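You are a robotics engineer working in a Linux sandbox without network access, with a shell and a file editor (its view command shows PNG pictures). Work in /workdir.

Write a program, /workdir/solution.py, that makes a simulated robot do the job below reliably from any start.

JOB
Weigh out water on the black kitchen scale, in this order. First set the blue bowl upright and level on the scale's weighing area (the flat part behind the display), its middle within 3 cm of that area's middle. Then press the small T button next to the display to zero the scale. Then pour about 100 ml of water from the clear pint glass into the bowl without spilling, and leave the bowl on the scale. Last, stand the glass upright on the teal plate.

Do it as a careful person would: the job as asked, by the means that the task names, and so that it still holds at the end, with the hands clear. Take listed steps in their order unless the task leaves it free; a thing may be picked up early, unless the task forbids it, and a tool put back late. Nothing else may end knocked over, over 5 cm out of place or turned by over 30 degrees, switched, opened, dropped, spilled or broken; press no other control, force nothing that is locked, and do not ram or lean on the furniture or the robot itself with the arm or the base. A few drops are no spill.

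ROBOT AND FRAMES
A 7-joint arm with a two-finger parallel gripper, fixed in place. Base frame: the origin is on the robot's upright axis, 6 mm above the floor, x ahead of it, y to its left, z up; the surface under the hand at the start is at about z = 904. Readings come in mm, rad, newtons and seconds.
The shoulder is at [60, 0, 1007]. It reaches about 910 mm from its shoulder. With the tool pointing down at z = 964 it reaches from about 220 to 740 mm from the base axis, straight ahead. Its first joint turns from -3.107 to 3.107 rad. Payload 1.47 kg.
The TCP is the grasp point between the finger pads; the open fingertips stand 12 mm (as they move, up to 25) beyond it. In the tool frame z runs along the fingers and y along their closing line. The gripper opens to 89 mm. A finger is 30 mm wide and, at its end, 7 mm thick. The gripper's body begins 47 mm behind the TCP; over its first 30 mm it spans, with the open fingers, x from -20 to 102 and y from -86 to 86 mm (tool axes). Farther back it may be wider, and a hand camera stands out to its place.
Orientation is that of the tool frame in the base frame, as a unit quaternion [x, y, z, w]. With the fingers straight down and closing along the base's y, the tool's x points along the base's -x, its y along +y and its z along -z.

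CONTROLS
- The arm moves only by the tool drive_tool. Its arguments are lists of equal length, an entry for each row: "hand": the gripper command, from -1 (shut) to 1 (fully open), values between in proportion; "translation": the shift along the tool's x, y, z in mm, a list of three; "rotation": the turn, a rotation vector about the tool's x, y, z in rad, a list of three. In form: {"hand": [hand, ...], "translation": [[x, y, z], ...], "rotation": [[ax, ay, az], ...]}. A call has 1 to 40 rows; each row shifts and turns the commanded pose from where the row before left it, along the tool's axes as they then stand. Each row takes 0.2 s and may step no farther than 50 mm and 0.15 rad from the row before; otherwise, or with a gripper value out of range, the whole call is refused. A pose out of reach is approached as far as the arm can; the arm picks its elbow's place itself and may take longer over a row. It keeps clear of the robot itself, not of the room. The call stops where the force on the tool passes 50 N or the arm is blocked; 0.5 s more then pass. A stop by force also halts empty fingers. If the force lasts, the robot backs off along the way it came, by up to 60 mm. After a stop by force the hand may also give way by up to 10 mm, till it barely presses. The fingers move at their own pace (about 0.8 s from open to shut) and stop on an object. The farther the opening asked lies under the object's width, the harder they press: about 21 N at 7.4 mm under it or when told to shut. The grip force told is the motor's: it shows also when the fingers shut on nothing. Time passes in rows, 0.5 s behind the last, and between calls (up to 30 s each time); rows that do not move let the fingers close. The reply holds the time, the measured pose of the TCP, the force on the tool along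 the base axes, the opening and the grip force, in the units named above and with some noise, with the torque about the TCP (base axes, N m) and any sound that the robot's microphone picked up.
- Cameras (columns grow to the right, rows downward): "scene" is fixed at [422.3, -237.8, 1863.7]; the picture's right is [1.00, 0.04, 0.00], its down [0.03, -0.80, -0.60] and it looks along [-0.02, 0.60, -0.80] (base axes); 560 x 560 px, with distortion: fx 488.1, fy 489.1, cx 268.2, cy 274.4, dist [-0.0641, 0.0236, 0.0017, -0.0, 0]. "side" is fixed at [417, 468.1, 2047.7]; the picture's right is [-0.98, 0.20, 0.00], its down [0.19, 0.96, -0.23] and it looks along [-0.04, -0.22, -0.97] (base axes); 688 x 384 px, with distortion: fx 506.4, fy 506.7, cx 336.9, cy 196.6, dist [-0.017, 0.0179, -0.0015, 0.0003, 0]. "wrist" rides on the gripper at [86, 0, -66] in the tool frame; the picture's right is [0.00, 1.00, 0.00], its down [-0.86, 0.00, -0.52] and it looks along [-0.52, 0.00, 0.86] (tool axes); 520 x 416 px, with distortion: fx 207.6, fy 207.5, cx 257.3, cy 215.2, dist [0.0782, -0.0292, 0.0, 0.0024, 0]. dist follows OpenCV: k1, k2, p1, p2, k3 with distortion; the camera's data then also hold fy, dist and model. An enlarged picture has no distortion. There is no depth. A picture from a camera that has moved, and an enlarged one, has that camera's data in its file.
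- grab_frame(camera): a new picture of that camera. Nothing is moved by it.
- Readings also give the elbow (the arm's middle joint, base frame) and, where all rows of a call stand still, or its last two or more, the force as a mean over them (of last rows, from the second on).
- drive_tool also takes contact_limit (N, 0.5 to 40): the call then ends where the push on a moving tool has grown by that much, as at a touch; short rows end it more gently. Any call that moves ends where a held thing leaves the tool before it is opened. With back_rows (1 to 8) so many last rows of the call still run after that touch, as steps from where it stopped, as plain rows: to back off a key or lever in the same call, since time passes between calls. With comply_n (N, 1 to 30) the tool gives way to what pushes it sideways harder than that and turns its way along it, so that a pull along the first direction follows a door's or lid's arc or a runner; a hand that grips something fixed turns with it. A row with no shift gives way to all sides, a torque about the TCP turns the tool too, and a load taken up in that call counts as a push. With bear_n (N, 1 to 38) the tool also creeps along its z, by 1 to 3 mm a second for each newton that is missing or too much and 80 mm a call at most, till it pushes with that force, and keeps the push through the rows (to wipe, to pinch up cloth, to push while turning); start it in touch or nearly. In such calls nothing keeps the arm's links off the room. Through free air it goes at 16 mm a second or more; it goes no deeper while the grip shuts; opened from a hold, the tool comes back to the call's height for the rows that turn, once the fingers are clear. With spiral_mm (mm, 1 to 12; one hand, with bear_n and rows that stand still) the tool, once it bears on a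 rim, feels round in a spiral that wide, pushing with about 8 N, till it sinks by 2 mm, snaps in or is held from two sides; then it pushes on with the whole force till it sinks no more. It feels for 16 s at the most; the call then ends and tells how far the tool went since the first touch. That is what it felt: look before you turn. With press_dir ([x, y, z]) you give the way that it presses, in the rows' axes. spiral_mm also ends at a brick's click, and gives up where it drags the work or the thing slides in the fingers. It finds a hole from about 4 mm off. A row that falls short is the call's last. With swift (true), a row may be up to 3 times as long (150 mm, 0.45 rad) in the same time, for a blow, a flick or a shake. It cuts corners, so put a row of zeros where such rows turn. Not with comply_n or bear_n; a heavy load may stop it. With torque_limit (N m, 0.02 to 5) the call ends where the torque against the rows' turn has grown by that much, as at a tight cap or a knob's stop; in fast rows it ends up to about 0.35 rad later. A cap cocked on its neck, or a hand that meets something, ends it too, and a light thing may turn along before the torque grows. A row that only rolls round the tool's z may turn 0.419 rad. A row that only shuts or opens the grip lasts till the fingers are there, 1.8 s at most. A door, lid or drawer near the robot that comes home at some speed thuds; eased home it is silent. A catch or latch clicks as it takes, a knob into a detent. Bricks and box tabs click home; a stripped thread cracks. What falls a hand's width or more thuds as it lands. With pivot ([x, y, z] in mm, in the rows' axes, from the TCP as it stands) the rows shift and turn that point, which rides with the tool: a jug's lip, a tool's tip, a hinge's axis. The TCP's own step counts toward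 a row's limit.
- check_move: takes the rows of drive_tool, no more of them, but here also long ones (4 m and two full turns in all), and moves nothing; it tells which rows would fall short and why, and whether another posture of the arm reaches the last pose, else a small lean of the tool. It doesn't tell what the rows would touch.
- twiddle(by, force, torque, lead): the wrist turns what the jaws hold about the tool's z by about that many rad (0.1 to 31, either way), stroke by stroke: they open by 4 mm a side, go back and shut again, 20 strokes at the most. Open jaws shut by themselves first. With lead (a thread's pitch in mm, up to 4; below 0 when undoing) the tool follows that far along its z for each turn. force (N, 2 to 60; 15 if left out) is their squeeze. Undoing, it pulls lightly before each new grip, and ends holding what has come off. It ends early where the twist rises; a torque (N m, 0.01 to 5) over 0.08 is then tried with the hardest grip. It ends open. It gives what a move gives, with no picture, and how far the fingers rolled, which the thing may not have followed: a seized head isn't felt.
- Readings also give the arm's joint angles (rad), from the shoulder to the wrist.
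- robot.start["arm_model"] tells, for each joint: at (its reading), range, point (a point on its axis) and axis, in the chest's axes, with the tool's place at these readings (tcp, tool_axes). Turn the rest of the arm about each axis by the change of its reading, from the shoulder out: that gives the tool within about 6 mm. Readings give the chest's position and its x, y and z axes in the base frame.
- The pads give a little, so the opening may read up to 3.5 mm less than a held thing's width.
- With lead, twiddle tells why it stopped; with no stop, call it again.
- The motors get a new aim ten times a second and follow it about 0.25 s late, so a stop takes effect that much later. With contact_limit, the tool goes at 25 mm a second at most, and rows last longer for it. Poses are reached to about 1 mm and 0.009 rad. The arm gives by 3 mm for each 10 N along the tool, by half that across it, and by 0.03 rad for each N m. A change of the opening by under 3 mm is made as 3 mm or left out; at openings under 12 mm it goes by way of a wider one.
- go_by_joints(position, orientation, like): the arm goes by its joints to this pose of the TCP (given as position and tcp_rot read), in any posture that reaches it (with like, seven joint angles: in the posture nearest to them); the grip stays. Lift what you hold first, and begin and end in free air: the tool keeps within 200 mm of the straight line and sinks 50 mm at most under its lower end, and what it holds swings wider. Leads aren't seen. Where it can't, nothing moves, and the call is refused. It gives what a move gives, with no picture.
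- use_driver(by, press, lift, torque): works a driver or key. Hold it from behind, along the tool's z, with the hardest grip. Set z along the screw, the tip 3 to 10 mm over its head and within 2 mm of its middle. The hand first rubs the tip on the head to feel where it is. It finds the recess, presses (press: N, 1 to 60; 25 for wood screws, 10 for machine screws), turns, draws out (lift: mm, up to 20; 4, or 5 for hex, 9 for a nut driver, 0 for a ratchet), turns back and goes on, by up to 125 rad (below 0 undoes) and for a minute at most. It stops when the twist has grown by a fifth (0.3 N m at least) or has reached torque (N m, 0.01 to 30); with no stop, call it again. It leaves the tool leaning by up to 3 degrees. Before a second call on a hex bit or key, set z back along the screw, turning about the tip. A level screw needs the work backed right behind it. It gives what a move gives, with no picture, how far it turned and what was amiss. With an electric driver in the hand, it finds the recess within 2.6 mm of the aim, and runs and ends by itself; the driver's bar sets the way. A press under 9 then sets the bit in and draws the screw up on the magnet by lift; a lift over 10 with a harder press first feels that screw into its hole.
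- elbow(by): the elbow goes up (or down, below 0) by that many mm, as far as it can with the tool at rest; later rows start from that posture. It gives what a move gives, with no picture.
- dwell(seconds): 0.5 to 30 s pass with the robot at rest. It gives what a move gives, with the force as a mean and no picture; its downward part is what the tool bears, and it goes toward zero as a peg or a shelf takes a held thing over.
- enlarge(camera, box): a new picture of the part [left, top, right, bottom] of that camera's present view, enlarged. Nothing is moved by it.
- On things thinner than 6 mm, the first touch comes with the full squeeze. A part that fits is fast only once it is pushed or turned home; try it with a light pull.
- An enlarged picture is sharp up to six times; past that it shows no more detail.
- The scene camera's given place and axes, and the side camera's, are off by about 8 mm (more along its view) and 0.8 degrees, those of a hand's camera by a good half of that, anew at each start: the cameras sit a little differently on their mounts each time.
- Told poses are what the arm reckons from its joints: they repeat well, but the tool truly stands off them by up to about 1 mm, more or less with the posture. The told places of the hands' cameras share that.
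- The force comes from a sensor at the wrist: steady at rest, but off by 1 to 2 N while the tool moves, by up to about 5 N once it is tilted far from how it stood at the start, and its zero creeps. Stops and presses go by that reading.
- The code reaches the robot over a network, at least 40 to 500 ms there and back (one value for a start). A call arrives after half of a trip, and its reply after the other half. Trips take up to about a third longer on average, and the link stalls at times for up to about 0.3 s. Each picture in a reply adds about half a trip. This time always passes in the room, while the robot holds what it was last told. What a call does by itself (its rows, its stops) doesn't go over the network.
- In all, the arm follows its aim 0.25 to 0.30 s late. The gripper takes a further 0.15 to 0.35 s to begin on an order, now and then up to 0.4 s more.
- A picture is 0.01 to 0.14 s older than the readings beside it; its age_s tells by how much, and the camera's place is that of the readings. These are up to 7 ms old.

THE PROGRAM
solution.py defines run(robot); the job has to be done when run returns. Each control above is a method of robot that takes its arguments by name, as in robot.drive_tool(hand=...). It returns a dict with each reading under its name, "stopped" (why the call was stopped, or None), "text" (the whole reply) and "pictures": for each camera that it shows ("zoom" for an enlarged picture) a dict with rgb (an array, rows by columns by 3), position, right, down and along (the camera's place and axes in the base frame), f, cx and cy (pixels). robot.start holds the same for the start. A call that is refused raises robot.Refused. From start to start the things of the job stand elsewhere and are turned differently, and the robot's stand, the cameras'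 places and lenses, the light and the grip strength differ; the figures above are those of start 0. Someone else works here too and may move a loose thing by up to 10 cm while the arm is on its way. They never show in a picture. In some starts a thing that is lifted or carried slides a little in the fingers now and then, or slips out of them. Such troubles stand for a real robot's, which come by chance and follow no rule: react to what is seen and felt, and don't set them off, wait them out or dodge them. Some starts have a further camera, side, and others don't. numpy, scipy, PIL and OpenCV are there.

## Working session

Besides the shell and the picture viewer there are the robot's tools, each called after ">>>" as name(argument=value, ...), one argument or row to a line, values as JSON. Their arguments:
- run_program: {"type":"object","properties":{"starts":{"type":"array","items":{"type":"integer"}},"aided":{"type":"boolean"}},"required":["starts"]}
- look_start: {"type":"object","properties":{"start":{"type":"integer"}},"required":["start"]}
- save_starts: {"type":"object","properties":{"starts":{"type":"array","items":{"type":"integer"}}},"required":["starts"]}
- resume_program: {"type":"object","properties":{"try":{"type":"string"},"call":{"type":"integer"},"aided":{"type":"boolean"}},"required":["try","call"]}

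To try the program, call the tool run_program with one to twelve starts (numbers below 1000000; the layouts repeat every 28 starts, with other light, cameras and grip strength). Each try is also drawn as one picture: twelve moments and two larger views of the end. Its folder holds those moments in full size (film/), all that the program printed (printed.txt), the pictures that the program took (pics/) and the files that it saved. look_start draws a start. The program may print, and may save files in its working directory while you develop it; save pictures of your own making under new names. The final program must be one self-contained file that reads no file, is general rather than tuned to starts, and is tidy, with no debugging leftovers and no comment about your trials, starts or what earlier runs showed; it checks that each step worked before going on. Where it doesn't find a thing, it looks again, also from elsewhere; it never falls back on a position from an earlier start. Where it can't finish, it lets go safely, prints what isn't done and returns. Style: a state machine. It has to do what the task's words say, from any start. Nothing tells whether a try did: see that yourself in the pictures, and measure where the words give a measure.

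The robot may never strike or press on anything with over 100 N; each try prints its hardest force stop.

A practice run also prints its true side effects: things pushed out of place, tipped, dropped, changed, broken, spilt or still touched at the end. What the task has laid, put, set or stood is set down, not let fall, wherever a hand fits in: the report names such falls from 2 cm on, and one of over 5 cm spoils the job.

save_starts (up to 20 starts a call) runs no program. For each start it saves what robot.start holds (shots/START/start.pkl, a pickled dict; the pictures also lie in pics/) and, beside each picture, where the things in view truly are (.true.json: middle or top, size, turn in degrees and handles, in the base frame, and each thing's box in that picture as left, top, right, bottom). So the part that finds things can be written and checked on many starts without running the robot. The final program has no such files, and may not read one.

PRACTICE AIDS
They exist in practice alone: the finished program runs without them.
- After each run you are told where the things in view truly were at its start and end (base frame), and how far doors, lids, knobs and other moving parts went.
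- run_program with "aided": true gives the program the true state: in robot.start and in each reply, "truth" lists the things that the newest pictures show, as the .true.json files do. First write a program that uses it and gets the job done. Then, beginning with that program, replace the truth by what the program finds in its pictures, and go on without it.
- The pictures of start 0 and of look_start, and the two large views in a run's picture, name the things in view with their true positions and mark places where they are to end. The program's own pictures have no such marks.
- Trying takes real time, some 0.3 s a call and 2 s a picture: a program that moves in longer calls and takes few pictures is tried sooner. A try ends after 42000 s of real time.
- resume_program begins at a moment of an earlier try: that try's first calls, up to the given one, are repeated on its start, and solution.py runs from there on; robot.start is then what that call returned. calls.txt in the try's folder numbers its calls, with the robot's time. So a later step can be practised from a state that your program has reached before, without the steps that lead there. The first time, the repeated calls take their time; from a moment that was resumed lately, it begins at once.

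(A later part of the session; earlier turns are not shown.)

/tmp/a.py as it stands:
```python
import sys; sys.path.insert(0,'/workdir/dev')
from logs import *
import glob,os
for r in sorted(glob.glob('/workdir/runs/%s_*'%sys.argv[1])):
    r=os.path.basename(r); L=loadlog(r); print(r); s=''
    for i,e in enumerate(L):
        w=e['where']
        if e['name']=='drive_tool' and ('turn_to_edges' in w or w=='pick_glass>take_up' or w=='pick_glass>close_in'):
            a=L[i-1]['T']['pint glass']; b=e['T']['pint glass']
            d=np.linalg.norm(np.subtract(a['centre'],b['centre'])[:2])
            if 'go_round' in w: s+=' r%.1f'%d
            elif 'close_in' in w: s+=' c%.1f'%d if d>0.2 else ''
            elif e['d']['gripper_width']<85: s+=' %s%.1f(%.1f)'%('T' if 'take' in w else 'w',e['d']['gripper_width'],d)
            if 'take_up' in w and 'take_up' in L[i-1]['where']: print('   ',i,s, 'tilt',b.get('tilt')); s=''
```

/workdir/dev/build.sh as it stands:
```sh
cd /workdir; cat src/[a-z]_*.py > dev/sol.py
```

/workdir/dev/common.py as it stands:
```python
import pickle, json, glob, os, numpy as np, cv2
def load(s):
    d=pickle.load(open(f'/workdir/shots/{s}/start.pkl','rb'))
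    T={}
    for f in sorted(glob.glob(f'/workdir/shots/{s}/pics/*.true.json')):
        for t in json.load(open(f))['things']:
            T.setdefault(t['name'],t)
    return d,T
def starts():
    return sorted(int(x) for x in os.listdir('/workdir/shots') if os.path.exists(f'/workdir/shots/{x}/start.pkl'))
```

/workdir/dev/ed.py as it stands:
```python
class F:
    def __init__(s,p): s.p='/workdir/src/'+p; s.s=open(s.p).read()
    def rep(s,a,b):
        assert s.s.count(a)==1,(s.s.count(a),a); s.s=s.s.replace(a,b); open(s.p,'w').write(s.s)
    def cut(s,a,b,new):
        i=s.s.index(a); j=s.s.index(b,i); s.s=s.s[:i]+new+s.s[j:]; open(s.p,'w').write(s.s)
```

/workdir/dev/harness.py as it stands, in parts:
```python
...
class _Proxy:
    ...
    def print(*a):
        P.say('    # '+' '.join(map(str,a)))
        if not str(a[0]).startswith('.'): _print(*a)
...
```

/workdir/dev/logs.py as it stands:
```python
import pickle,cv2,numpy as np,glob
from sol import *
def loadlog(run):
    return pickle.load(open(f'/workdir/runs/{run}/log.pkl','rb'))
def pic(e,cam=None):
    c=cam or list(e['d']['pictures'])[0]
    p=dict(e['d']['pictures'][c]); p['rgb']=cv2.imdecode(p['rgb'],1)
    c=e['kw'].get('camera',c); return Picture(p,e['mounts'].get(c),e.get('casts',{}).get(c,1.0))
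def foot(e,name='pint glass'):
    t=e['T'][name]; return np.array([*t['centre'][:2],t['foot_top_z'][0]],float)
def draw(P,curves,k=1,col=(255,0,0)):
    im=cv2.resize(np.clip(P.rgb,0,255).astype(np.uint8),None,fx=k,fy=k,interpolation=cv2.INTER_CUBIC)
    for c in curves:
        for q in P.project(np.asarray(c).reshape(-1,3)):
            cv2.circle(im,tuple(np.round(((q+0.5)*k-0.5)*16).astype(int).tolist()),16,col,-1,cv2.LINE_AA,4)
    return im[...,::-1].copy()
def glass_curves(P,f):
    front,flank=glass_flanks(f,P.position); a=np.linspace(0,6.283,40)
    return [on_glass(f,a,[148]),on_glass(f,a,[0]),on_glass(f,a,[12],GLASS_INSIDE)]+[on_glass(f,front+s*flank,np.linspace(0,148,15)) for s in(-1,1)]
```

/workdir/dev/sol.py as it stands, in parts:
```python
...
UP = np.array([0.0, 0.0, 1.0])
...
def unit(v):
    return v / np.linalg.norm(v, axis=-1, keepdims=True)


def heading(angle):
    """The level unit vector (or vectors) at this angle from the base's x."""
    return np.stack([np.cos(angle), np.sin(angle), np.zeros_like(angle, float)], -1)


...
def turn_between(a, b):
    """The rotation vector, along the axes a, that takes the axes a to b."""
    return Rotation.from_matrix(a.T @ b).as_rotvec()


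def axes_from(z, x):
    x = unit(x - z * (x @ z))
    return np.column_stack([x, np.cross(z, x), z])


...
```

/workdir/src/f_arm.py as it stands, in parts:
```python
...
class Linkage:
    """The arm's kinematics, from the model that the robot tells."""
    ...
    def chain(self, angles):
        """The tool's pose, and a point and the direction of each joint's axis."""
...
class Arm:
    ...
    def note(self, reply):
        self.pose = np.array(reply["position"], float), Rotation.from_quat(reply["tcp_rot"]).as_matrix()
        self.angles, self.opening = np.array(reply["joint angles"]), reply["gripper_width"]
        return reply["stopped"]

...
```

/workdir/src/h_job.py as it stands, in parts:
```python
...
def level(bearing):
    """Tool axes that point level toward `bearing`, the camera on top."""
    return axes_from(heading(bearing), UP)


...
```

```bash
cd /workdir; python3 - <<'E'
import sys; sys.path.insert(0,'dev')
from ed import F
f=F('f_arm.py')
f.rep('''        self.pose = np.array(reply["position"], float), Rotation.from_quat(reply["tcp_rot"]).as_matrix()
        self.angles, self.opening = np.array(reply["joint angles"]), reply["gripper_width"]
''','''        """Keeps a reply's readings; an orientation that the joints contradict gives way to theirs."""
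        self.angles, self.opening = np.array(reply["joint angles"]), reply["gripper_width"]
        told, by_joints = Rotation.from_quat(reply["tcp_rot"]).as_matrix(), self.linkage.chain(self.angles)[0][1]
        agree = np.linalg.norm(turn_between(told, by_joints)) < 0.015
        self.pose = np.array(reply["position"], float), told if agree else by_joints
''')
f=F('h_job.py')
f.rep('''    """Tool axes that point level toward `bearing`, the camera on top."""
    return axes_from(heading(bearing), UP)
''','''    """Tool axes that point toward `bearing`, the camera on top; a hair under level, clear of gimbal lock."""
    return axes_from(unit(heading(bearing) - 0.01 * UP), UP)
''')
E
grep -n "level(" src/*.py | grep -v on_level; python3 - <<'E'
import sys; sys.path.insert(0,'/workdir/dev')
from logs import *
L=loadlog('026_start29'); K=Linkage(L[0]['d']); print(K.tool@K.tool.T-np.eye(3))
E
python3 /tmp/a.py 026 | cut -c1-200; grep -n "\.grip" runs/026_start1{4,16,41,43}/log.txt | grep -v "^$" | tail -14
```

```text
src/h_job.py:21:def level(bearing):
src/h_job.py:32:    return foot + UP * grip.height - heading(bearing) * grip.short, level(bearing) @ turn([0, -grip.pitch, 0])
src/h_job.py:50:    axes = level(bearing) @ turn(UP * tilt)
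src/h_job.py:51:    lip = bowl + UP * (BOWL[-1, 0] + 15) - level(bearing)[:, 1] * LIP_SHORT
[[ 4.10e-07 -2.80e-07  3.00e-07]
 [-2.80e-07  7.40e-07 -9.98e-05]
 [ 3.00e-07 -9.98e-05  5.20e-07]]
026_start116
    95  r0.0 w72.8(1.4) r0.0 w72.8(0.0) r0.0 w74.5(0.0) r0.0 T74.8(0.0) T74.8(0.0) tilt 0
    149  r0.0 w76.5(0.0) r0.0 w76.5(0.0) r0.0 w73.1(1.4) r0.0 T76.8(0.0) T76.8(1.0) tilt 0
026_start132
    95  r0.0 w74.0(1.0) r0.0 w74.4(0.0) r0.0 w71.2(0.0) r0.0 T74.8(1.0) T74.8(0.0) tilt 0
026_start14
    95  r0.0 w73.5(0.0) r0.0 w72.4(1.0) r0.0 w74.5(0.0) r0.0 T74.9(1.0) T74.9(1.4) tilt 0
    150  r0.0 w75.9(1.0) r0.0 w73.8(1.0) r0.0 w76.6(0.0) r0.0 T76.6(0.0) T76.6(1.0) tilt 0
026_start140
    92  r0.0 w74.4(1.4) r0.0 w71.5(0.0) r0.0 w73.6(0.0) r0.0 T74.4(0.0) T78.0(2.0) tilt 1
    144  r0.0 w74.0(0.0) r0.0 w71.2(1.4) r0.0 w74.4(0.0) r0.0 T74.4(0.0) T74.4(1.0) tilt 0
026_start141
    95  r0.0 w74.1(2.0) r0.0 w74.3(0.0) r0.0 w71.5(0.0) r0.0 T74.8(0.0) T74.8(0.0) tilt 0
    149  r0.0 w76.9(1.0) r0.0 w75.6(1.0) r0.0 w74.8(1.0) r0.0 T76.9(1.0) T76.9(0.0) tilt 0
026_start142
    111  r0.0 w74.5(3.2) r0.0 w73.9(0.0) r0.0 w71.3(0.0) r0.0 T74.8(0.0) T74.8(0.0) tilt 0
    165  r0.0 w73.1(1.0) r0.0 w72.8(1.0) r0.0 w74.8(0.0) r0.0 T74.8(0.0) T74.8(1.0) tilt 0
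026_start143
    95  r0.0 w73.6(1.4) r0.0 w74.4(1.0) r0.0 w71.5(0.0) r0.0 T74.9(0.0) T74.9(1.0) tilt 0
    149  r0.0 w76.0(2.2) r0.0 w76.5(2.2) r0.0 w73.6(1.0) r0.0 T76.8(0.0) T76.8(1.0) tilt 0
026_start144
026_start145
    95  r0.0 w71.3(0.0) r0.0 w73.9(0.0) r0.0 w73.9(0.0) r0.0 T74.4(0.0) T74.4(1.4) tilt 0
026_start146
    95  r0.0 w74.4(1.0) r0.0 w74.0(0.0) r0.0 w71.6(0.0) r0.0 T74.4(0.0) T74.4(1.0) tilt 0
026_start154
026_start29
    112  r0.0 w74.1(1.0) r0.0 w74.3(0.0) r0.0 w71.5(1.0) r0.0 T74.8(0.0) T74.8(0.0) tilt 0
runs/026_start141/log.txt:203:    # .grip 0.0 0.0
runs/026_start141/log.txt:205:    # .grip 0.0 0.0
runs/026_start141/log.txt:209:    # .grip 0.0 0.0
runs/026_start141/log.txt:213:    # .grip 0.0 0.0
runs/026_start143/log.txt:133:    # .grip 3.3 0.3
runs/026_start143/log.txt:138:    # .grip 3.2 0.2
runs/026_start143/log.txt:143:    # .grip 3.7 0.4
runs/026_start143/log.txt:152:    # .grip 3.0 0.9
runs/026_start143/log.txt:156:    # .grip 3.6 0.2
runs/026_start143/log.txt:159:    # .grip 3.3 0.4
runs/026_start143/log.txt:202:    # .grip 0.0 0.0
runs/026_start143/log.txt:204:    # .grip 0.0 0.0
runs/026_start143/log.txt:208:    # .grip 0.0 0.0
runs/026_start143/log.txt:212:    # .grip 0.0 0.0
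```

```bash
cd /workdir; sh dev/build.sh && cp dev/sol.py solution.py && cp solution.py dev/solution_v3.py; awk 'length>120' solution.py; cat > dev/unused.py <<'E'
import ast,re,collections
s=open('/workdir/solution.py').read(); t=ast.parse(s)
loads=collections.Counter([n.id for n in ast.walk(t) if isinstance(n,ast.Name) and isinstance(n.ctx,ast.Load)]+[n.attr for n in ast.walk(t) if isinstance(n,ast.Attribute) and isinstance(n.ctx,ast.Load)])
defs={n.name for n in ast.walk(t) if isinstance(n,(ast.FunctionDef,ast.ClassDef))}|{n.id for n in ast.walk(t) if isinstance(n,ast.Name) and isinstance(n.ctx,ast.Store)}|{n.attr for n in ast.walk(t) if isinstance(n,ast.Attribute) and isinstance(n.ctx,ast.Store)}|{a.arg for a in ast.walk(t) if isinstance(a,ast.arg)}
print('unused',[d for d in defs if not loads[d]], len(s.splitlines()))
for f in ast.walk(t):
    if isinstance(f,ast.FunctionDef):
        l={n.id for n in ast.walk(f) if isinstance(n,ast.Name) and isinstance(n.ctx,ast.Load)}
        u=({n.id for n in ast.walk(f) if isinstance(n,ast.Name) and isinstance(n.ctx,ast.Store)}|{a.arg for a in f.args.args})-l-{'_'}
        if u: print(f.name,u)
E
python3 dev/unused.py; timeout 500 python3 dev/mock.py 0 2>&1 | tail -8
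```

```text
unused ['_'] 1508
find_round {'radius'}
15  70.0 (10, 'pour') ['play18 a75'] 0.9s
19  70.0 (10, 'pour') ['play18 a85'] 1.0s
25  70.0 (10, 'pour') ['noIK@pour', 'play18 a85'] 1.0s
47  70.0 (10, 'pour') ['play18 a85'] 1.0s
53  70.0 (10, 'pour') ['play18 a85'] 1.0s
58  70.0 (7, 'place_glass') [] 0.9s
124  70.0 (10, 'pour') ['play18 a80'] 1.0s
154  85.0 (10, 'pour') [] 1.1s
```

>>> run_program(
  starts=[160,161,162,163,164,165,166,167,168,169,170,171],
)

```text
start 160: the program ran to its end; ended at 238 s after 149 calls; force stops 0; side effects: none; picture: runs/027_start160/film.png
truly, at the start (base frame, mm): prep bowl middle [151.0, 675.0, 949.0], turned -178.0 degrees; kitchen scale pan top [335.0, 545.0, 931.0], turned -48.0 degrees; kitchen scale tare button middle [295.0, 435.0, 932.0], slid to -0.0 (shut 0.0, open 2.0); pint glass middle [526.0, 232.0, 987.0], turned 72.0 degrees; side plate middle [664.0, 517.0, 923.0], turned -36.0 degrees; kitchen scale middle [322.0, 533.0, 922.0], turned -48.0 degrees
truly, at the end (base frame, mm): prep bowl middle [339.0, 544.0, 967.0], turned 154.0 degrees; kitchen scale pan top [335.0, 546.0, 931.0], turned -48.0 degrees; kitchen scale tare button middle [295.0, 435.0, 932.0], slid to -0.0 (shut 0.0, open 2.0); pint glass middle [663.0, 518.0, 993.0], turned 64.0 degrees; side plate middle [664.0, 517.0, 923.0], turned -36.0 degrees; kitchen scale middle [322.0, 534.0, 922.0], turned -48.0 degrees
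truly, parts that move: kitchen scale tare button slides from 0 (shut) to 2 (open) mm: -0 at the start, -0 to 1.4 on the way, -0 at the end; soap dispenser pump slides from 0 (shut) to 13 (open) mm: -0 at the start, -0 to -0 on the way, -0 at the end
Trouble: the bowl has been moved.
The scale shows 104 g.
The scale shows 104 g.

start 161: the program ran to its end; ended at 283 s after 202 calls; force stops 0; side effects: none; picture: runs/027_start161/film.png
truly, at the start (base frame, mm): prep bowl middle [138.0, 534.0, 936.0], turned -69.0 degrees; kitchen scale pan top [318.0, 427.0, 919.0], turned -46.0 degrees; kitchen scale tare button middle [281.0, 315.0, 920.0], slid to -0.0 (shut 0.0, open 2.0); pint glass middle [596.0, 100.0, 975.0], turned 158.0 degrees; side plate middle [709.0, 271.0, 911.0], turned -87.0 degrees; kitchen scale middle [305.0, 414.0, 910.0], turned -46.0 degrees
truly, at the end (base frame, mm): prep bowl middle [323.0, 424.0, 954.0], turned -101.0 degrees; kitchen scale pan top [318.0, 427.0, 919.0], turned -46.0 degrees; kitchen scale tare button middle [281.0, 315.0, 920.0], slid to -0.0 (shut 0.0, open 2.0); pint glass middle [707.0, 270.0, 981.0], turned 139.0 degrees; side plate middle [709.0, 271.0, 911.0], turned -87.0 degrees; kitchen scale middle [305.0, 415.0, 910.0], turned -46.0 degrees
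truly, parts that move: kitchen scale tare button slides from 0 (shut) to 2 (open) mm: -0 at the start, -0 to 1.2 on the way, -0 at the end
Trouble: the bowl has been moved.
Trouble: the glass has shifted in the fingers.
The scale shows 94 g.
The scale shows 94 g.

start 162: the program ran to its end; ended at 186 s after 130 calls; force stops 0; side effects: none; picture: runs/027_start162/film.png
truly, at the start (base frame, mm): prep bowl middle [117.0, 527.0, 938.0], turned -44.0 degrees; kitchen scale pan top [353.0, 421.0, 921.0], turned -43.0 degrees; kitchen scale tare button middle [323.0, 308.0, 922.0], slid to -0.0 (shut 0.0, open 2.0); pint glass middle [538.0, 76.0, 977.0], turned -146.0 degrees; side plate middle [528.0, 601.0, 912.0], turned 35.0 degrees; kitchen scale middle [341.0, 408.0, 912.0], turned -43.0 degrees
truly, at the end (base frame, mm): prep bowl middle [353.0, 423.0, 956.0], turned -71.0 degrees; kitchen scale pan top [353.0, 421.0, 921.0], turned -43.0 degrees; kitchen scale tare button middle [323.0, 308.0, 922.0], slid to -0.0 (shut 0.0, open 2.0); pint glass middle [529.0, 598.0, 983.0], turned -95.0 degrees; side plate middle [528.0, 601.0, 912.0], turned 35.0 degrees; kitchen scale middle [341.0, 408.0, 912.0], turned -43.0 degrees
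truly, parts that move: kitchen scale tare button slides from 0 (shut) to 2 (open) mm: -0 at the start, -0 to 1.6 on the way, -0 at the end
The scale shows 105 g.
The scale shows 105 g.

start 163: the program ran to its end; ended at 202 s after 130 calls; force stops 0; side effects: none; picture: runs/027_start163/film.png
truly, at the start (base frame, mm): prep bowl middle [88.0, 632.0, 949.0], turned 135.0 degrees; kitchen scale pan top [314.0, 520.0, 932.0], turned -44.0 degrees; kitchen scale tare button middle [282.0, 407.0, 933.0], slid to -0.0 (shut 0.0, open 2.0); pint glass middle [326.0, 190.0, 988.0], turned -52.0 degrees; side plate middle [772.0, 379.0, 923.0], turned -132.0 degrees
truly, at the end (base frame, mm): prep bowl middle [310.0, 522.0, 967.0], turned 117.0 degrees; kitchen scale pan top [314.0, 520.0, 932.0], turned -44.0 degrees; kitchen scale tare button middle [282.0, 407.0, 933.0], slid to -0.0 (shut 0.0, open 2.0); pint glass middle [771.0, 379.0, 994.0], turned -93.0 degrees; side plate middle [772.0, 379.0, 923.0], turned -132.0 degrees; kitchen scale middle [302.0, 507.0, 923.0], turned -44.0 degrees
truly, parts that move: kitchen scale tare button slides from 0 (shut) to 2 (open) mm: -0 at the start, -0 to 0.9 on the way, -0 at the end
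The scale shows 97 g.
The scale shows 97 g.

start 164: the program ran to its end; ended at 208 s after 130 calls; force stops 0; side effects: none; picture: runs/027_start164/film.png
truly, at the start (base frame, mm): prep bowl middle [502.0, 362.0, 942.0], turned 72.0 degrees; kitchen scale pan top [635.0, 166.0, 924.0], turned -87.0 degrees; kitchen scale tare button middle [533.0, 106.0, 925.0], slid to -0.0 (shut 0.0, open 2.0); pint glass middle [568.0, -206.0, 980.0], turned -72.0 degrees; side plate middle [836.0, -171.0, 916.0], turned -114.0 degrees
truly, at the end (base frame, mm): prep bowl middle [637.0, 165.0, 960.0], turned 48.0 degrees; kitchen scale pan top [635.0, 166.0, 924.0], turned -87.0 degrees; kitchen scale tare button middle [533.0, 106.0, 925.0], slid to -0.0 (shut 0.0, open 2.0); pint glass middle [833.0, -171.0, 986.0], turned -61.0 degrees; side plate middle [836.0, -171.0, 916.0], turned -114.0 degrees; kitchen scale middle [617.0, 165.0, 915.0], turned -87.0 degrees
truly, parts that move: kitchen scale tare button slides from 0 (shut) to 2 (open) mm: -0 at the start, -0 to 0.9 on the way, -0 at the end
The scale shows 101 g.
The scale shows 101 g.

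start 165: the program ran to its end; ended at 226 s after 130 calls; force stops 0; side effects: none; picture: runs/027_start165/film.png
truly, at the start (base frame, mm): prep bowl middle [199.0, 518.0, 947.0], turned 113.0 degrees; kitchen scale pan top [368.0, 387.0, 930.0], turned -48.0 degrees; kitchen scale tare button middle [327.0, 276.0, 931.0], slid to -0.0 (shut 0.0, open 2.0); pint glass middle [328.0, 152.0, 986.0], turned -37.0 degrees; side plate middle [602.0, 189.0, 921.0], turned -115.0 degrees; kitchen scale middle [355.0, 375.0, 921.0], turned -48.0 degrees
truly, at the end (base frame, mm): prep bowl middle [369.0, 388.0, 965.0], turned 90.0 degrees; kitchen scale pan top [368.0, 387.0, 930.0], turned -48.0 degrees; kitchen scale tare button middle [327.0, 276.0, 931.0], slid to -0.0 (shut 0.0, open 2.0); pint glass middle [600.0, 187.0, 992.0], turned -103.0 degrees; side plate middle [602.0, 189.0, 921.0], turned -115.0 degrees; kitchen scale middle [355.0, 375.0, 921.0], turned -48.0 degrees
truly, parts that move: kitchen scale tare button slides from 0 (shut) to 2 (open) mm: -0 at the start, -0 to 0.9 on the way, -0 at the end
The scale shows 98 g.
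The scale shows 98 g.

start 166: the program ran to its end; ended at 225 s after 150 calls; force stops 0; side effects: none; picture: runs/027_start166/film.png
truly, at the start (base frame, mm): prep bowl middle [656.0, -112.0, 941.0], turned -130.0 degrees; kitchen scale pan top [505.0, -316.0, 923.0], turned -138.0 degrees; kitchen scale tare button middle [395.0, -275.0, 924.0], slid to -0.0 (shut 0.0, open 2.0); pint glass middle [266.0, -377.0, 979.0], turned 77.0 degrees; side plate middle [613.0, -647.0, 915.0], turned 47.0 degrees; kitchen scale middle [493.0, -302.0, 914.0], turned -138.0 degrees
truly, at the end (base frame, mm): prep bowl middle [509.0, -316.0, 959.0], turned -177.0 degrees; kitchen scale pan top [505.0, -316.0, 923.0], turned -138.0 degrees; kitchen scale tare button middle [395.0, -275.0, 924.0], slid to -0.0 (shut 0.0, open 2.0); pint glass middle [609.0, -645.0, 985.0], turned 89.0 degrees; side plate middle [613.0, -647.0, 915.0], turned 47.0 degrees; kitchen scale middle [493.0, -302.0, 914.0], turned -138.0 degrees
truly, parts that move: kitchen scale tare button slides from 0 (shut) to 2 (open) mm: -0 at the start, -0 to 1.5 on the way, -0 at the end; soap dispenser pump slides from 0 (shut) to 13 (open) mm: -0 at the start, -0 to -0 on the way, -0 at the end
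Trouble: the bowl has been moved.
The scale shows 97 g.
The scale shows 97 g.

start 167: the program ran to its end; ended at 206 s after 130 calls; force stops 0; side effects: none; picture: runs/027_start167/film.png
truly, at the start (base frame, mm): prep bowl middle [192.0, 516.0, 940.0], turned 14.0 degrees; kitchen scale pan top [391.0, 396.0, 922.0], turned -47.0 degrees; kitchen scale tare button middle [352.0, 285.0, 923.0], slid to -0.0 (shut 0.0, open 2.0); pint glass middle [582.0, 9.0, 979.0], turned -79.0 degrees; side plate middle [635.0, 521.0, 914.0], turned -98.0 degrees
truly, at the end (base frame, mm): prep bowl middle [386.0, 401.0, 958.0], turned -5.0 degrees; kitchen scale pan top [391.0, 396.0, 922.0], turned -47.0 degrees; kitchen scale tare button middle [352.0, 285.0, 923.0], slid to -0.0 (shut 0.0, open 2.0); pint glass middle [635.0, 519.0, 985.0], turned -44.0 degrees; side plate middle [635.0, 521.0, 914.0], turned -98.0 degrees; kitchen scale middle [378.0, 384.0, 913.0], turned -47.0 degrees
truly, parts that move: kitchen scale tare button slides from 0 (shut) to 2 (open) mm: -0 at the start, -0 to 1.8 on the way, -0 at the end
The scale shows 101 g.
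The scale shows 101 g.

start 168: the program ran to its end; ended at 165 s after 130 calls; force stops 0; side effects: none; picture: runs/027_start168/film.png
truly, at the start (base frame, mm): prep bowl middle [20.0, 742.0, 952.0], turned -59.0 degrees; kitchen scale pan top [196.0, 645.0, 934.0], turned -45.0 degrees; kitchen scale tare button middle [161.0, 533.0, 935.0], slid to -0.0 (shut 0.0, open 2.0); pint glass middle [225.0, 446.0, 990.0], turned 154.0 degrees; side plate middle [571.0, 515.0, 926.0], turned -120.0 degrees
truly, at the end (base frame, mm): prep bowl middle [198.0, 645.0, 970.0], turned -89.0 degrees; kitchen scale pan top [196.0, 645.0, 934.0], turned -45.0 degrees; kitchen scale tare button middle [161.0, 533.0, 935.0], slid to -0.0 (shut 0.0, open 2.0); pint glass middle [569.0, 516.0, 996.0], turned 104.0 degrees; side plate middle [571.0, 515.0, 926.0], turned -120.0 degrees; kitchen scale middle [183.0, 632.0, 925.0], turned -45.0 degrees
truly, parts that move: kitchen scale tare button slides from 0 (shut) to 2 (open) mm: -0 at the start, -0 to 1.6 on the way, -0 at the end
The scale shows 101 g.
The scale shows 101 g.

start 169: the program ran to its end; ended at 208 s after 130 calls; force stops 0; side effects: none; picture: runs/027_start169/film.png
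truly, at the start (base frame, mm): prep bowl middle [529.0, 400.0, 954.0], turned 167.0 degrees; kitchen scale pan top [602.0, 192.0, 937.0], turned -94.0 degrees; kitchen scale tare button middle [494.0, 144.0, 938.0], slid to -0.0 (shut 0.0, open 2.0); pint glass middle [478.0, -201.0, 993.0], turned -154.0 degrees; side plate middle [809.0, 97.0, 928.0], turned -10.0 degrees; kitchen scale middle [584.0, 193.0, 928.0], turned -94.0 degrees
truly, at the end (base frame, mm): prep bowl middle [603.0, 192.0, 972.0], turned 146.0 degrees; kitchen scale pan top [602.0, 192.0, 937.0], turned -94.0 degrees; kitchen scale tare button middle [494.0, 144.0, 938.0], slid to -0.0 (shut 0.0, open 2.0); pint glass middle [808.0, 94.0, 999.0], turned -154.0 degrees; side plate middle [809.0, 97.0, 928.0], turned -10.0 degrees; kitchen scale middle [584.0, 193.0, 928.0], turned -94.0 degrees
truly, parts that move: kitchen scale tare button slides from 0 (shut) to 2 (open) mm: -0 at the start, -0 to 1 on the way, -0 at the end; soap dispenser pump slides from 0 (shut) to 13 (open) mm: -0 at the start, -0 to -0 on the way, -0 at the end
The scale shows 102 g.
The scale shows 102 g.

start 170: the program ran to its end; ended at 226 s after 134 calls; force stops 0; side effects: none; picture: runs/027_start170/film.png
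truly, at the start (base frame, mm): prep bowl middle [760.0, -399.0, 953.0], turned -5.0 degrees; kitchen scale pan top [545.0, -450.0, 935.0], turned 175.0 degrees; kitchen scale tare button middle [499.0, -341.0, 937.0], slid to -0.0 (shut 0.0, open 2.0); pint glass middle [367.0, -479.0, 992.0], turned -67.0 degrees; side plate middle [478.0, -752.0, 927.0], turned -109.0 degrees
truly, at the end (base frame, mm): prep bowl middle [542.0, -454.0, 971.0], turned -23.0 degrees; kitchen scale pan top [545.0, -450.0, 935.0], turned 175.0 degrees; kitchen scale tare button middle [499.0, -341.0, 937.0], slid to -0.0 (shut 0.0, open 2.0); pint glass middle [478.0, -749.0, 998.0], turned -76.0 degrees; side plate middle [478.0, -752.0, 927.0], turned -109.0 degrees; kitchen scale middle [547.0, -432.0, 926.0], turned 175.0 degrees
truly, parts that move: kitchen scale tare button slides from 0 (shut) to 2 (open) mm: -0 at the start, -0 to 1 on the way, -0 at the end; peninsula second drawer slides from 0 (shut) to 410 (open) mm: 0 at the start, 0 to 0 on the way, 0 at the end
The scale shows 99 g.
The scale shows 99 g.

start 171: the program ran to its end; ended at 171 s after 130 calls; force stops 0; side effects: none; picture: runs/027_start171/film.png
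truly, at the start (base frame, mm): prep bowl middle [87.0, 662.0, 936.0], turned 59.0 degrees; kitchen scale pan top [265.0, 531.0, 919.0], turned -49.0 degrees; kitchen scale tare button middle [222.0, 421.0, 920.0], slid to -0.0 (shut 0.0, open 2.0); pint glass middle [418.0, 384.0, 975.0], turned -164.0 degrees; side plate middle [647.0, 548.0, 911.0], turned 150.0 degrees
truly, at the end (base frame, mm): prep bowl middle [262.0, 533.0, 954.0], turned 43.0 degrees; kitchen scale pan top [265.0, 531.0, 919.0], turned -49.0 degrees; kitchen scale tare button middle [222.0, 421.0, 920.0], slid to -0.0 (shut 0.0, open 2.0); pint glass middle [646.0, 546.0, 981.0], turned 169.0 degrees; side plate middle [647.0, 548.0, 911.0], turned 150.0 degrees; kitchen scale middle [251.0, 519.0, 910.0], turned -49.0 degrees
truly, parts that move: kitchen scale tare button slides from 0 (shut) to 2 (open) mm: -0 at the start, -0 to 1.4 on the way, -0 at the end; soap dispenser pump slides from 0 (shut) to 13 (open) mm: -0 at the start, -0 to -0 on the way, -0 at the end
The scale shows 102 g.
The scale shows 102 g.
```

```bash
cd /workdir; cat > dev/ends.py <<'E'
import sys,glob,cv2,numpy as np,os
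ims=[]
for r in sorted(glob.glob('/workdir/runs/%s_*'%sys.argv[1])):
    z=sorted(glob.glob(r+'/pics/*zoom*.png')); w=sorted(glob.glob(r+'/pics/*wrist.png'))
    a=cv2.resize(cv2.imread(z[-1]),(240,240)); b=cv2.resize(cv2.imread(w[-1]),(300,240))
    im=np.hstack([a,b]); cv2.putText(im,r.split('start')[-1],(5,20),0,0.7,(0,255,255),2); ims.append(im)
while len(ims)%3: ims.append(ims[0]*0)
cv2.imwrite('/tmp/m.png',np.vstack([np.hstack(ims[i:i+3]) for i in range(0,len(ims),3)]))
E
python3 dev/ends.py 027; cat src/c_round.py
```

```text
# ---------------------------------------------------------------- seeing the bowl and the plate

ROUND_SEEN = 0.38               # the least share of an outline that counts as the thing


def colour_patches(picture, hues, saturation):
    """Yields the edge pixels of each sizeable patch of a colour (hues in degrees), without and with its gloss."""
    smooth = cv2.GaussianBlur(picture.rgb, (0, 0), 0.8)
    hue, sat, value = cv2.split(cv2.cvtColor(smooth, cv2.COLOR_RGB2HSV))
    chroma = sat * value * ((hue > hues[0]) & (hue < hues[1]))
    seeds = ndimage.binary_opening((chroma > 16) & (sat > saturation), iterations=2)
    labels, count = ndimage.label(seeds)
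    for label in 1 + np.flatnonzero(np.bincount(labels.ravel(), minlength=count + 1)[1:] > 250):
        core = labels == label
        vivid = chroma > 0.45 * np.median(chroma[core])
        for patch in (core, ndimage.binary_propagation(core, mask=vivid & (sat > 0.7 * saturation))):
            patch = ndimage.binary_dilation(patch, iterations=3) & vivid
            contours = cv2.findContours(patch.astype(np.uint8), cv2.RETR_EXTERNAL, cv2.CHAIN_APPROX_NONE)[0]
            yield max(contours, key=len).reshape(-1, 2).astype(float)


def outline_gaps(picture, rays, outline, feet):
    """By how many pixels each ray passes outside a round thing that stands at each of `feet`."""
    heights = np.linspace(outline[0, 0], outline[-1, 0], 7)
    drop = np.minimum(rays[:, 2], -1e-3)
    gaps = []
    for height, radius in zip(heights, radius_at(outline, heights)):
        length = (feet[..., None, 2] + height - picture.position[2]) / drop
        off = picture.position[:2] + rays[:, :2] * length[..., None] - feet[..., None, :2]
        distance = np.linalg.norm(off, axis=-1) + 1e-6
        slope = np.sum(off * rays[:, :2], axis=-1) / distance / drop
        gaps.append((distance - radius) / np.hypot(1, slope) / np.abs(length) * picture.focal[0])
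    return np.min(gaps, axis=0) + 0.5


def find_round(picture, outline, hues, saturation, z):
    """The foot of a coloured round thing on the level z, or None."""
    best, best_share = None, ROUND_SEEN
    top, radius = outline[-1]
    edges = [edge[picture.holds(edge)] for edge in colour_patches(picture, hues, saturation)]
    for edge in edges:
        if len(edge) < 40:
            continue
        edge = edge[::max(1, len(edge) // 150)]
        flat = picture.on_level(edge, z + top)
        foot = np.median(flat, axis=0) - UP * top
        if not within_reach(foot):
            continue
        rays = picture.rays(edge)
        size = picture.pixel_size(foot)
        for span, step in ((90, 9), (9, 2)):
            feet = foot + grid(*[np.arange(-span, span + 1, step)] * 2).reshape(-1, 3)
            gaps = outline_gaps(picture, rays, outline, feet) / max(1.5, step / size)
            foot = feet[np.argmin(np.sum(np.clip(gaps, -1, 1.3) ** 2, axis=1))]
        fit = least_squares(lambda xy: outline_gaps(picture, rays, outline, np.append(xy, z)),
                            foot[:2], loss="cauchy", f_scale=0.7)
        foot, slack = np.append(fit.x, z), max(1.5, 2.5 / size)
        every = np.vstack(edges)
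        fitting = np.abs(outline_gaps(picture, picture.rays(every), outline, foot)) < slack
        seen = every[fitting] - picture.project(foot + UP * top * 0.7)
        share = len(set(np.floor(np.arctan2(seen[:, 1], seen[:, 0]) / (10 * DEG)) % 36)) / 36
        if np.mean(fit.fun > 4 * slack) < 0.2 and share > best_share:
            best, best_share = foot, share
    return best


def find_bowl(picture, z):
    return find_round(picture, BOWL, (205, 250), 0.35, z)


def find_plate(picture, z):
    return find_round(picture, PLATE, (160, 202), 0.2, z)
```

View /tmp/m.png

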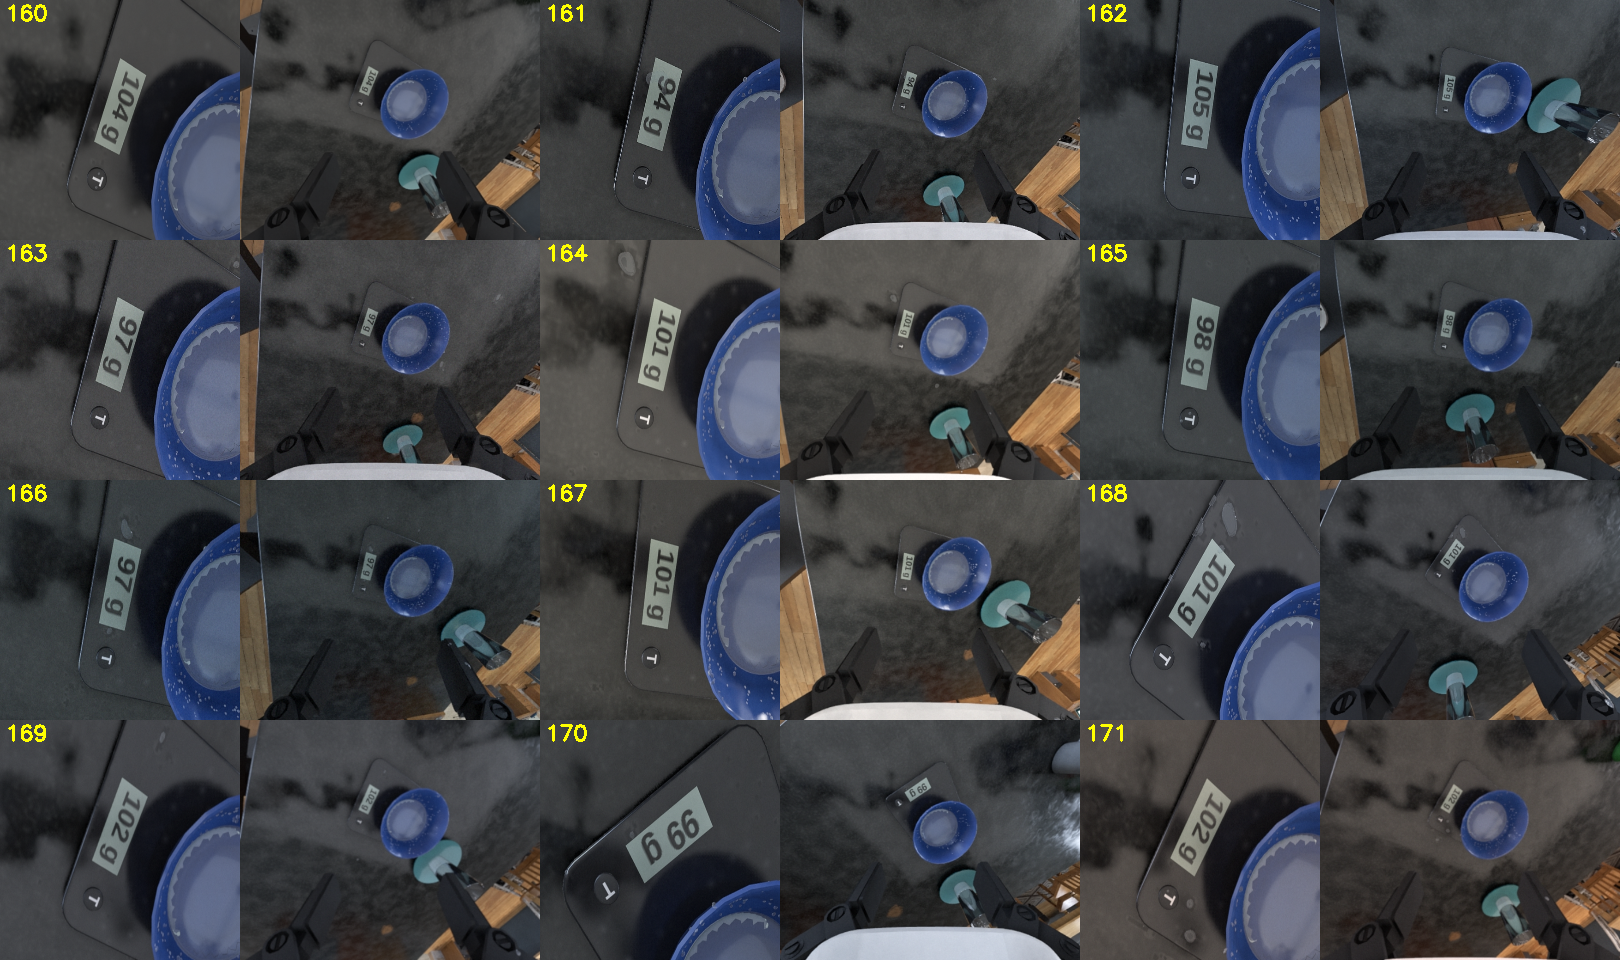

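View /workdir/runs/027_start161/film.png

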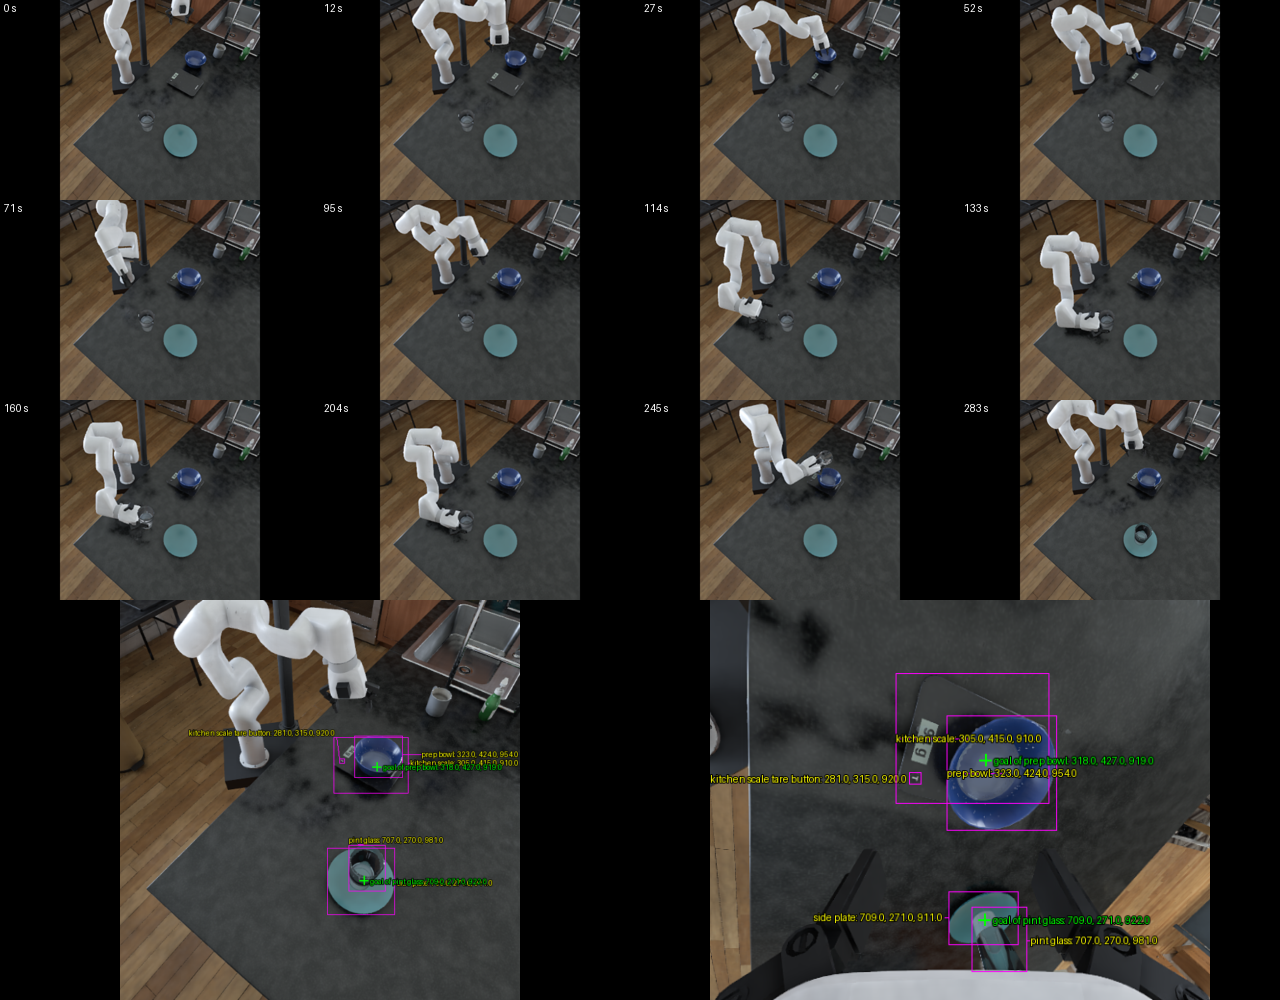

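```bash
cd /workdir; python3 - <<'E'
import sys; sys.path.insert(0,'dev')
from ed import F
F('c_round.py').rep("    top, radius = outline[-1]\n","    top = outline[-1, 0]\n")
E
sh dev/build.sh && cp dev/sol.py solution.py && cp solution.py dev/solution_v4.py; python3 dev/unused.py
```

```text
unused ['_'] 1508
```

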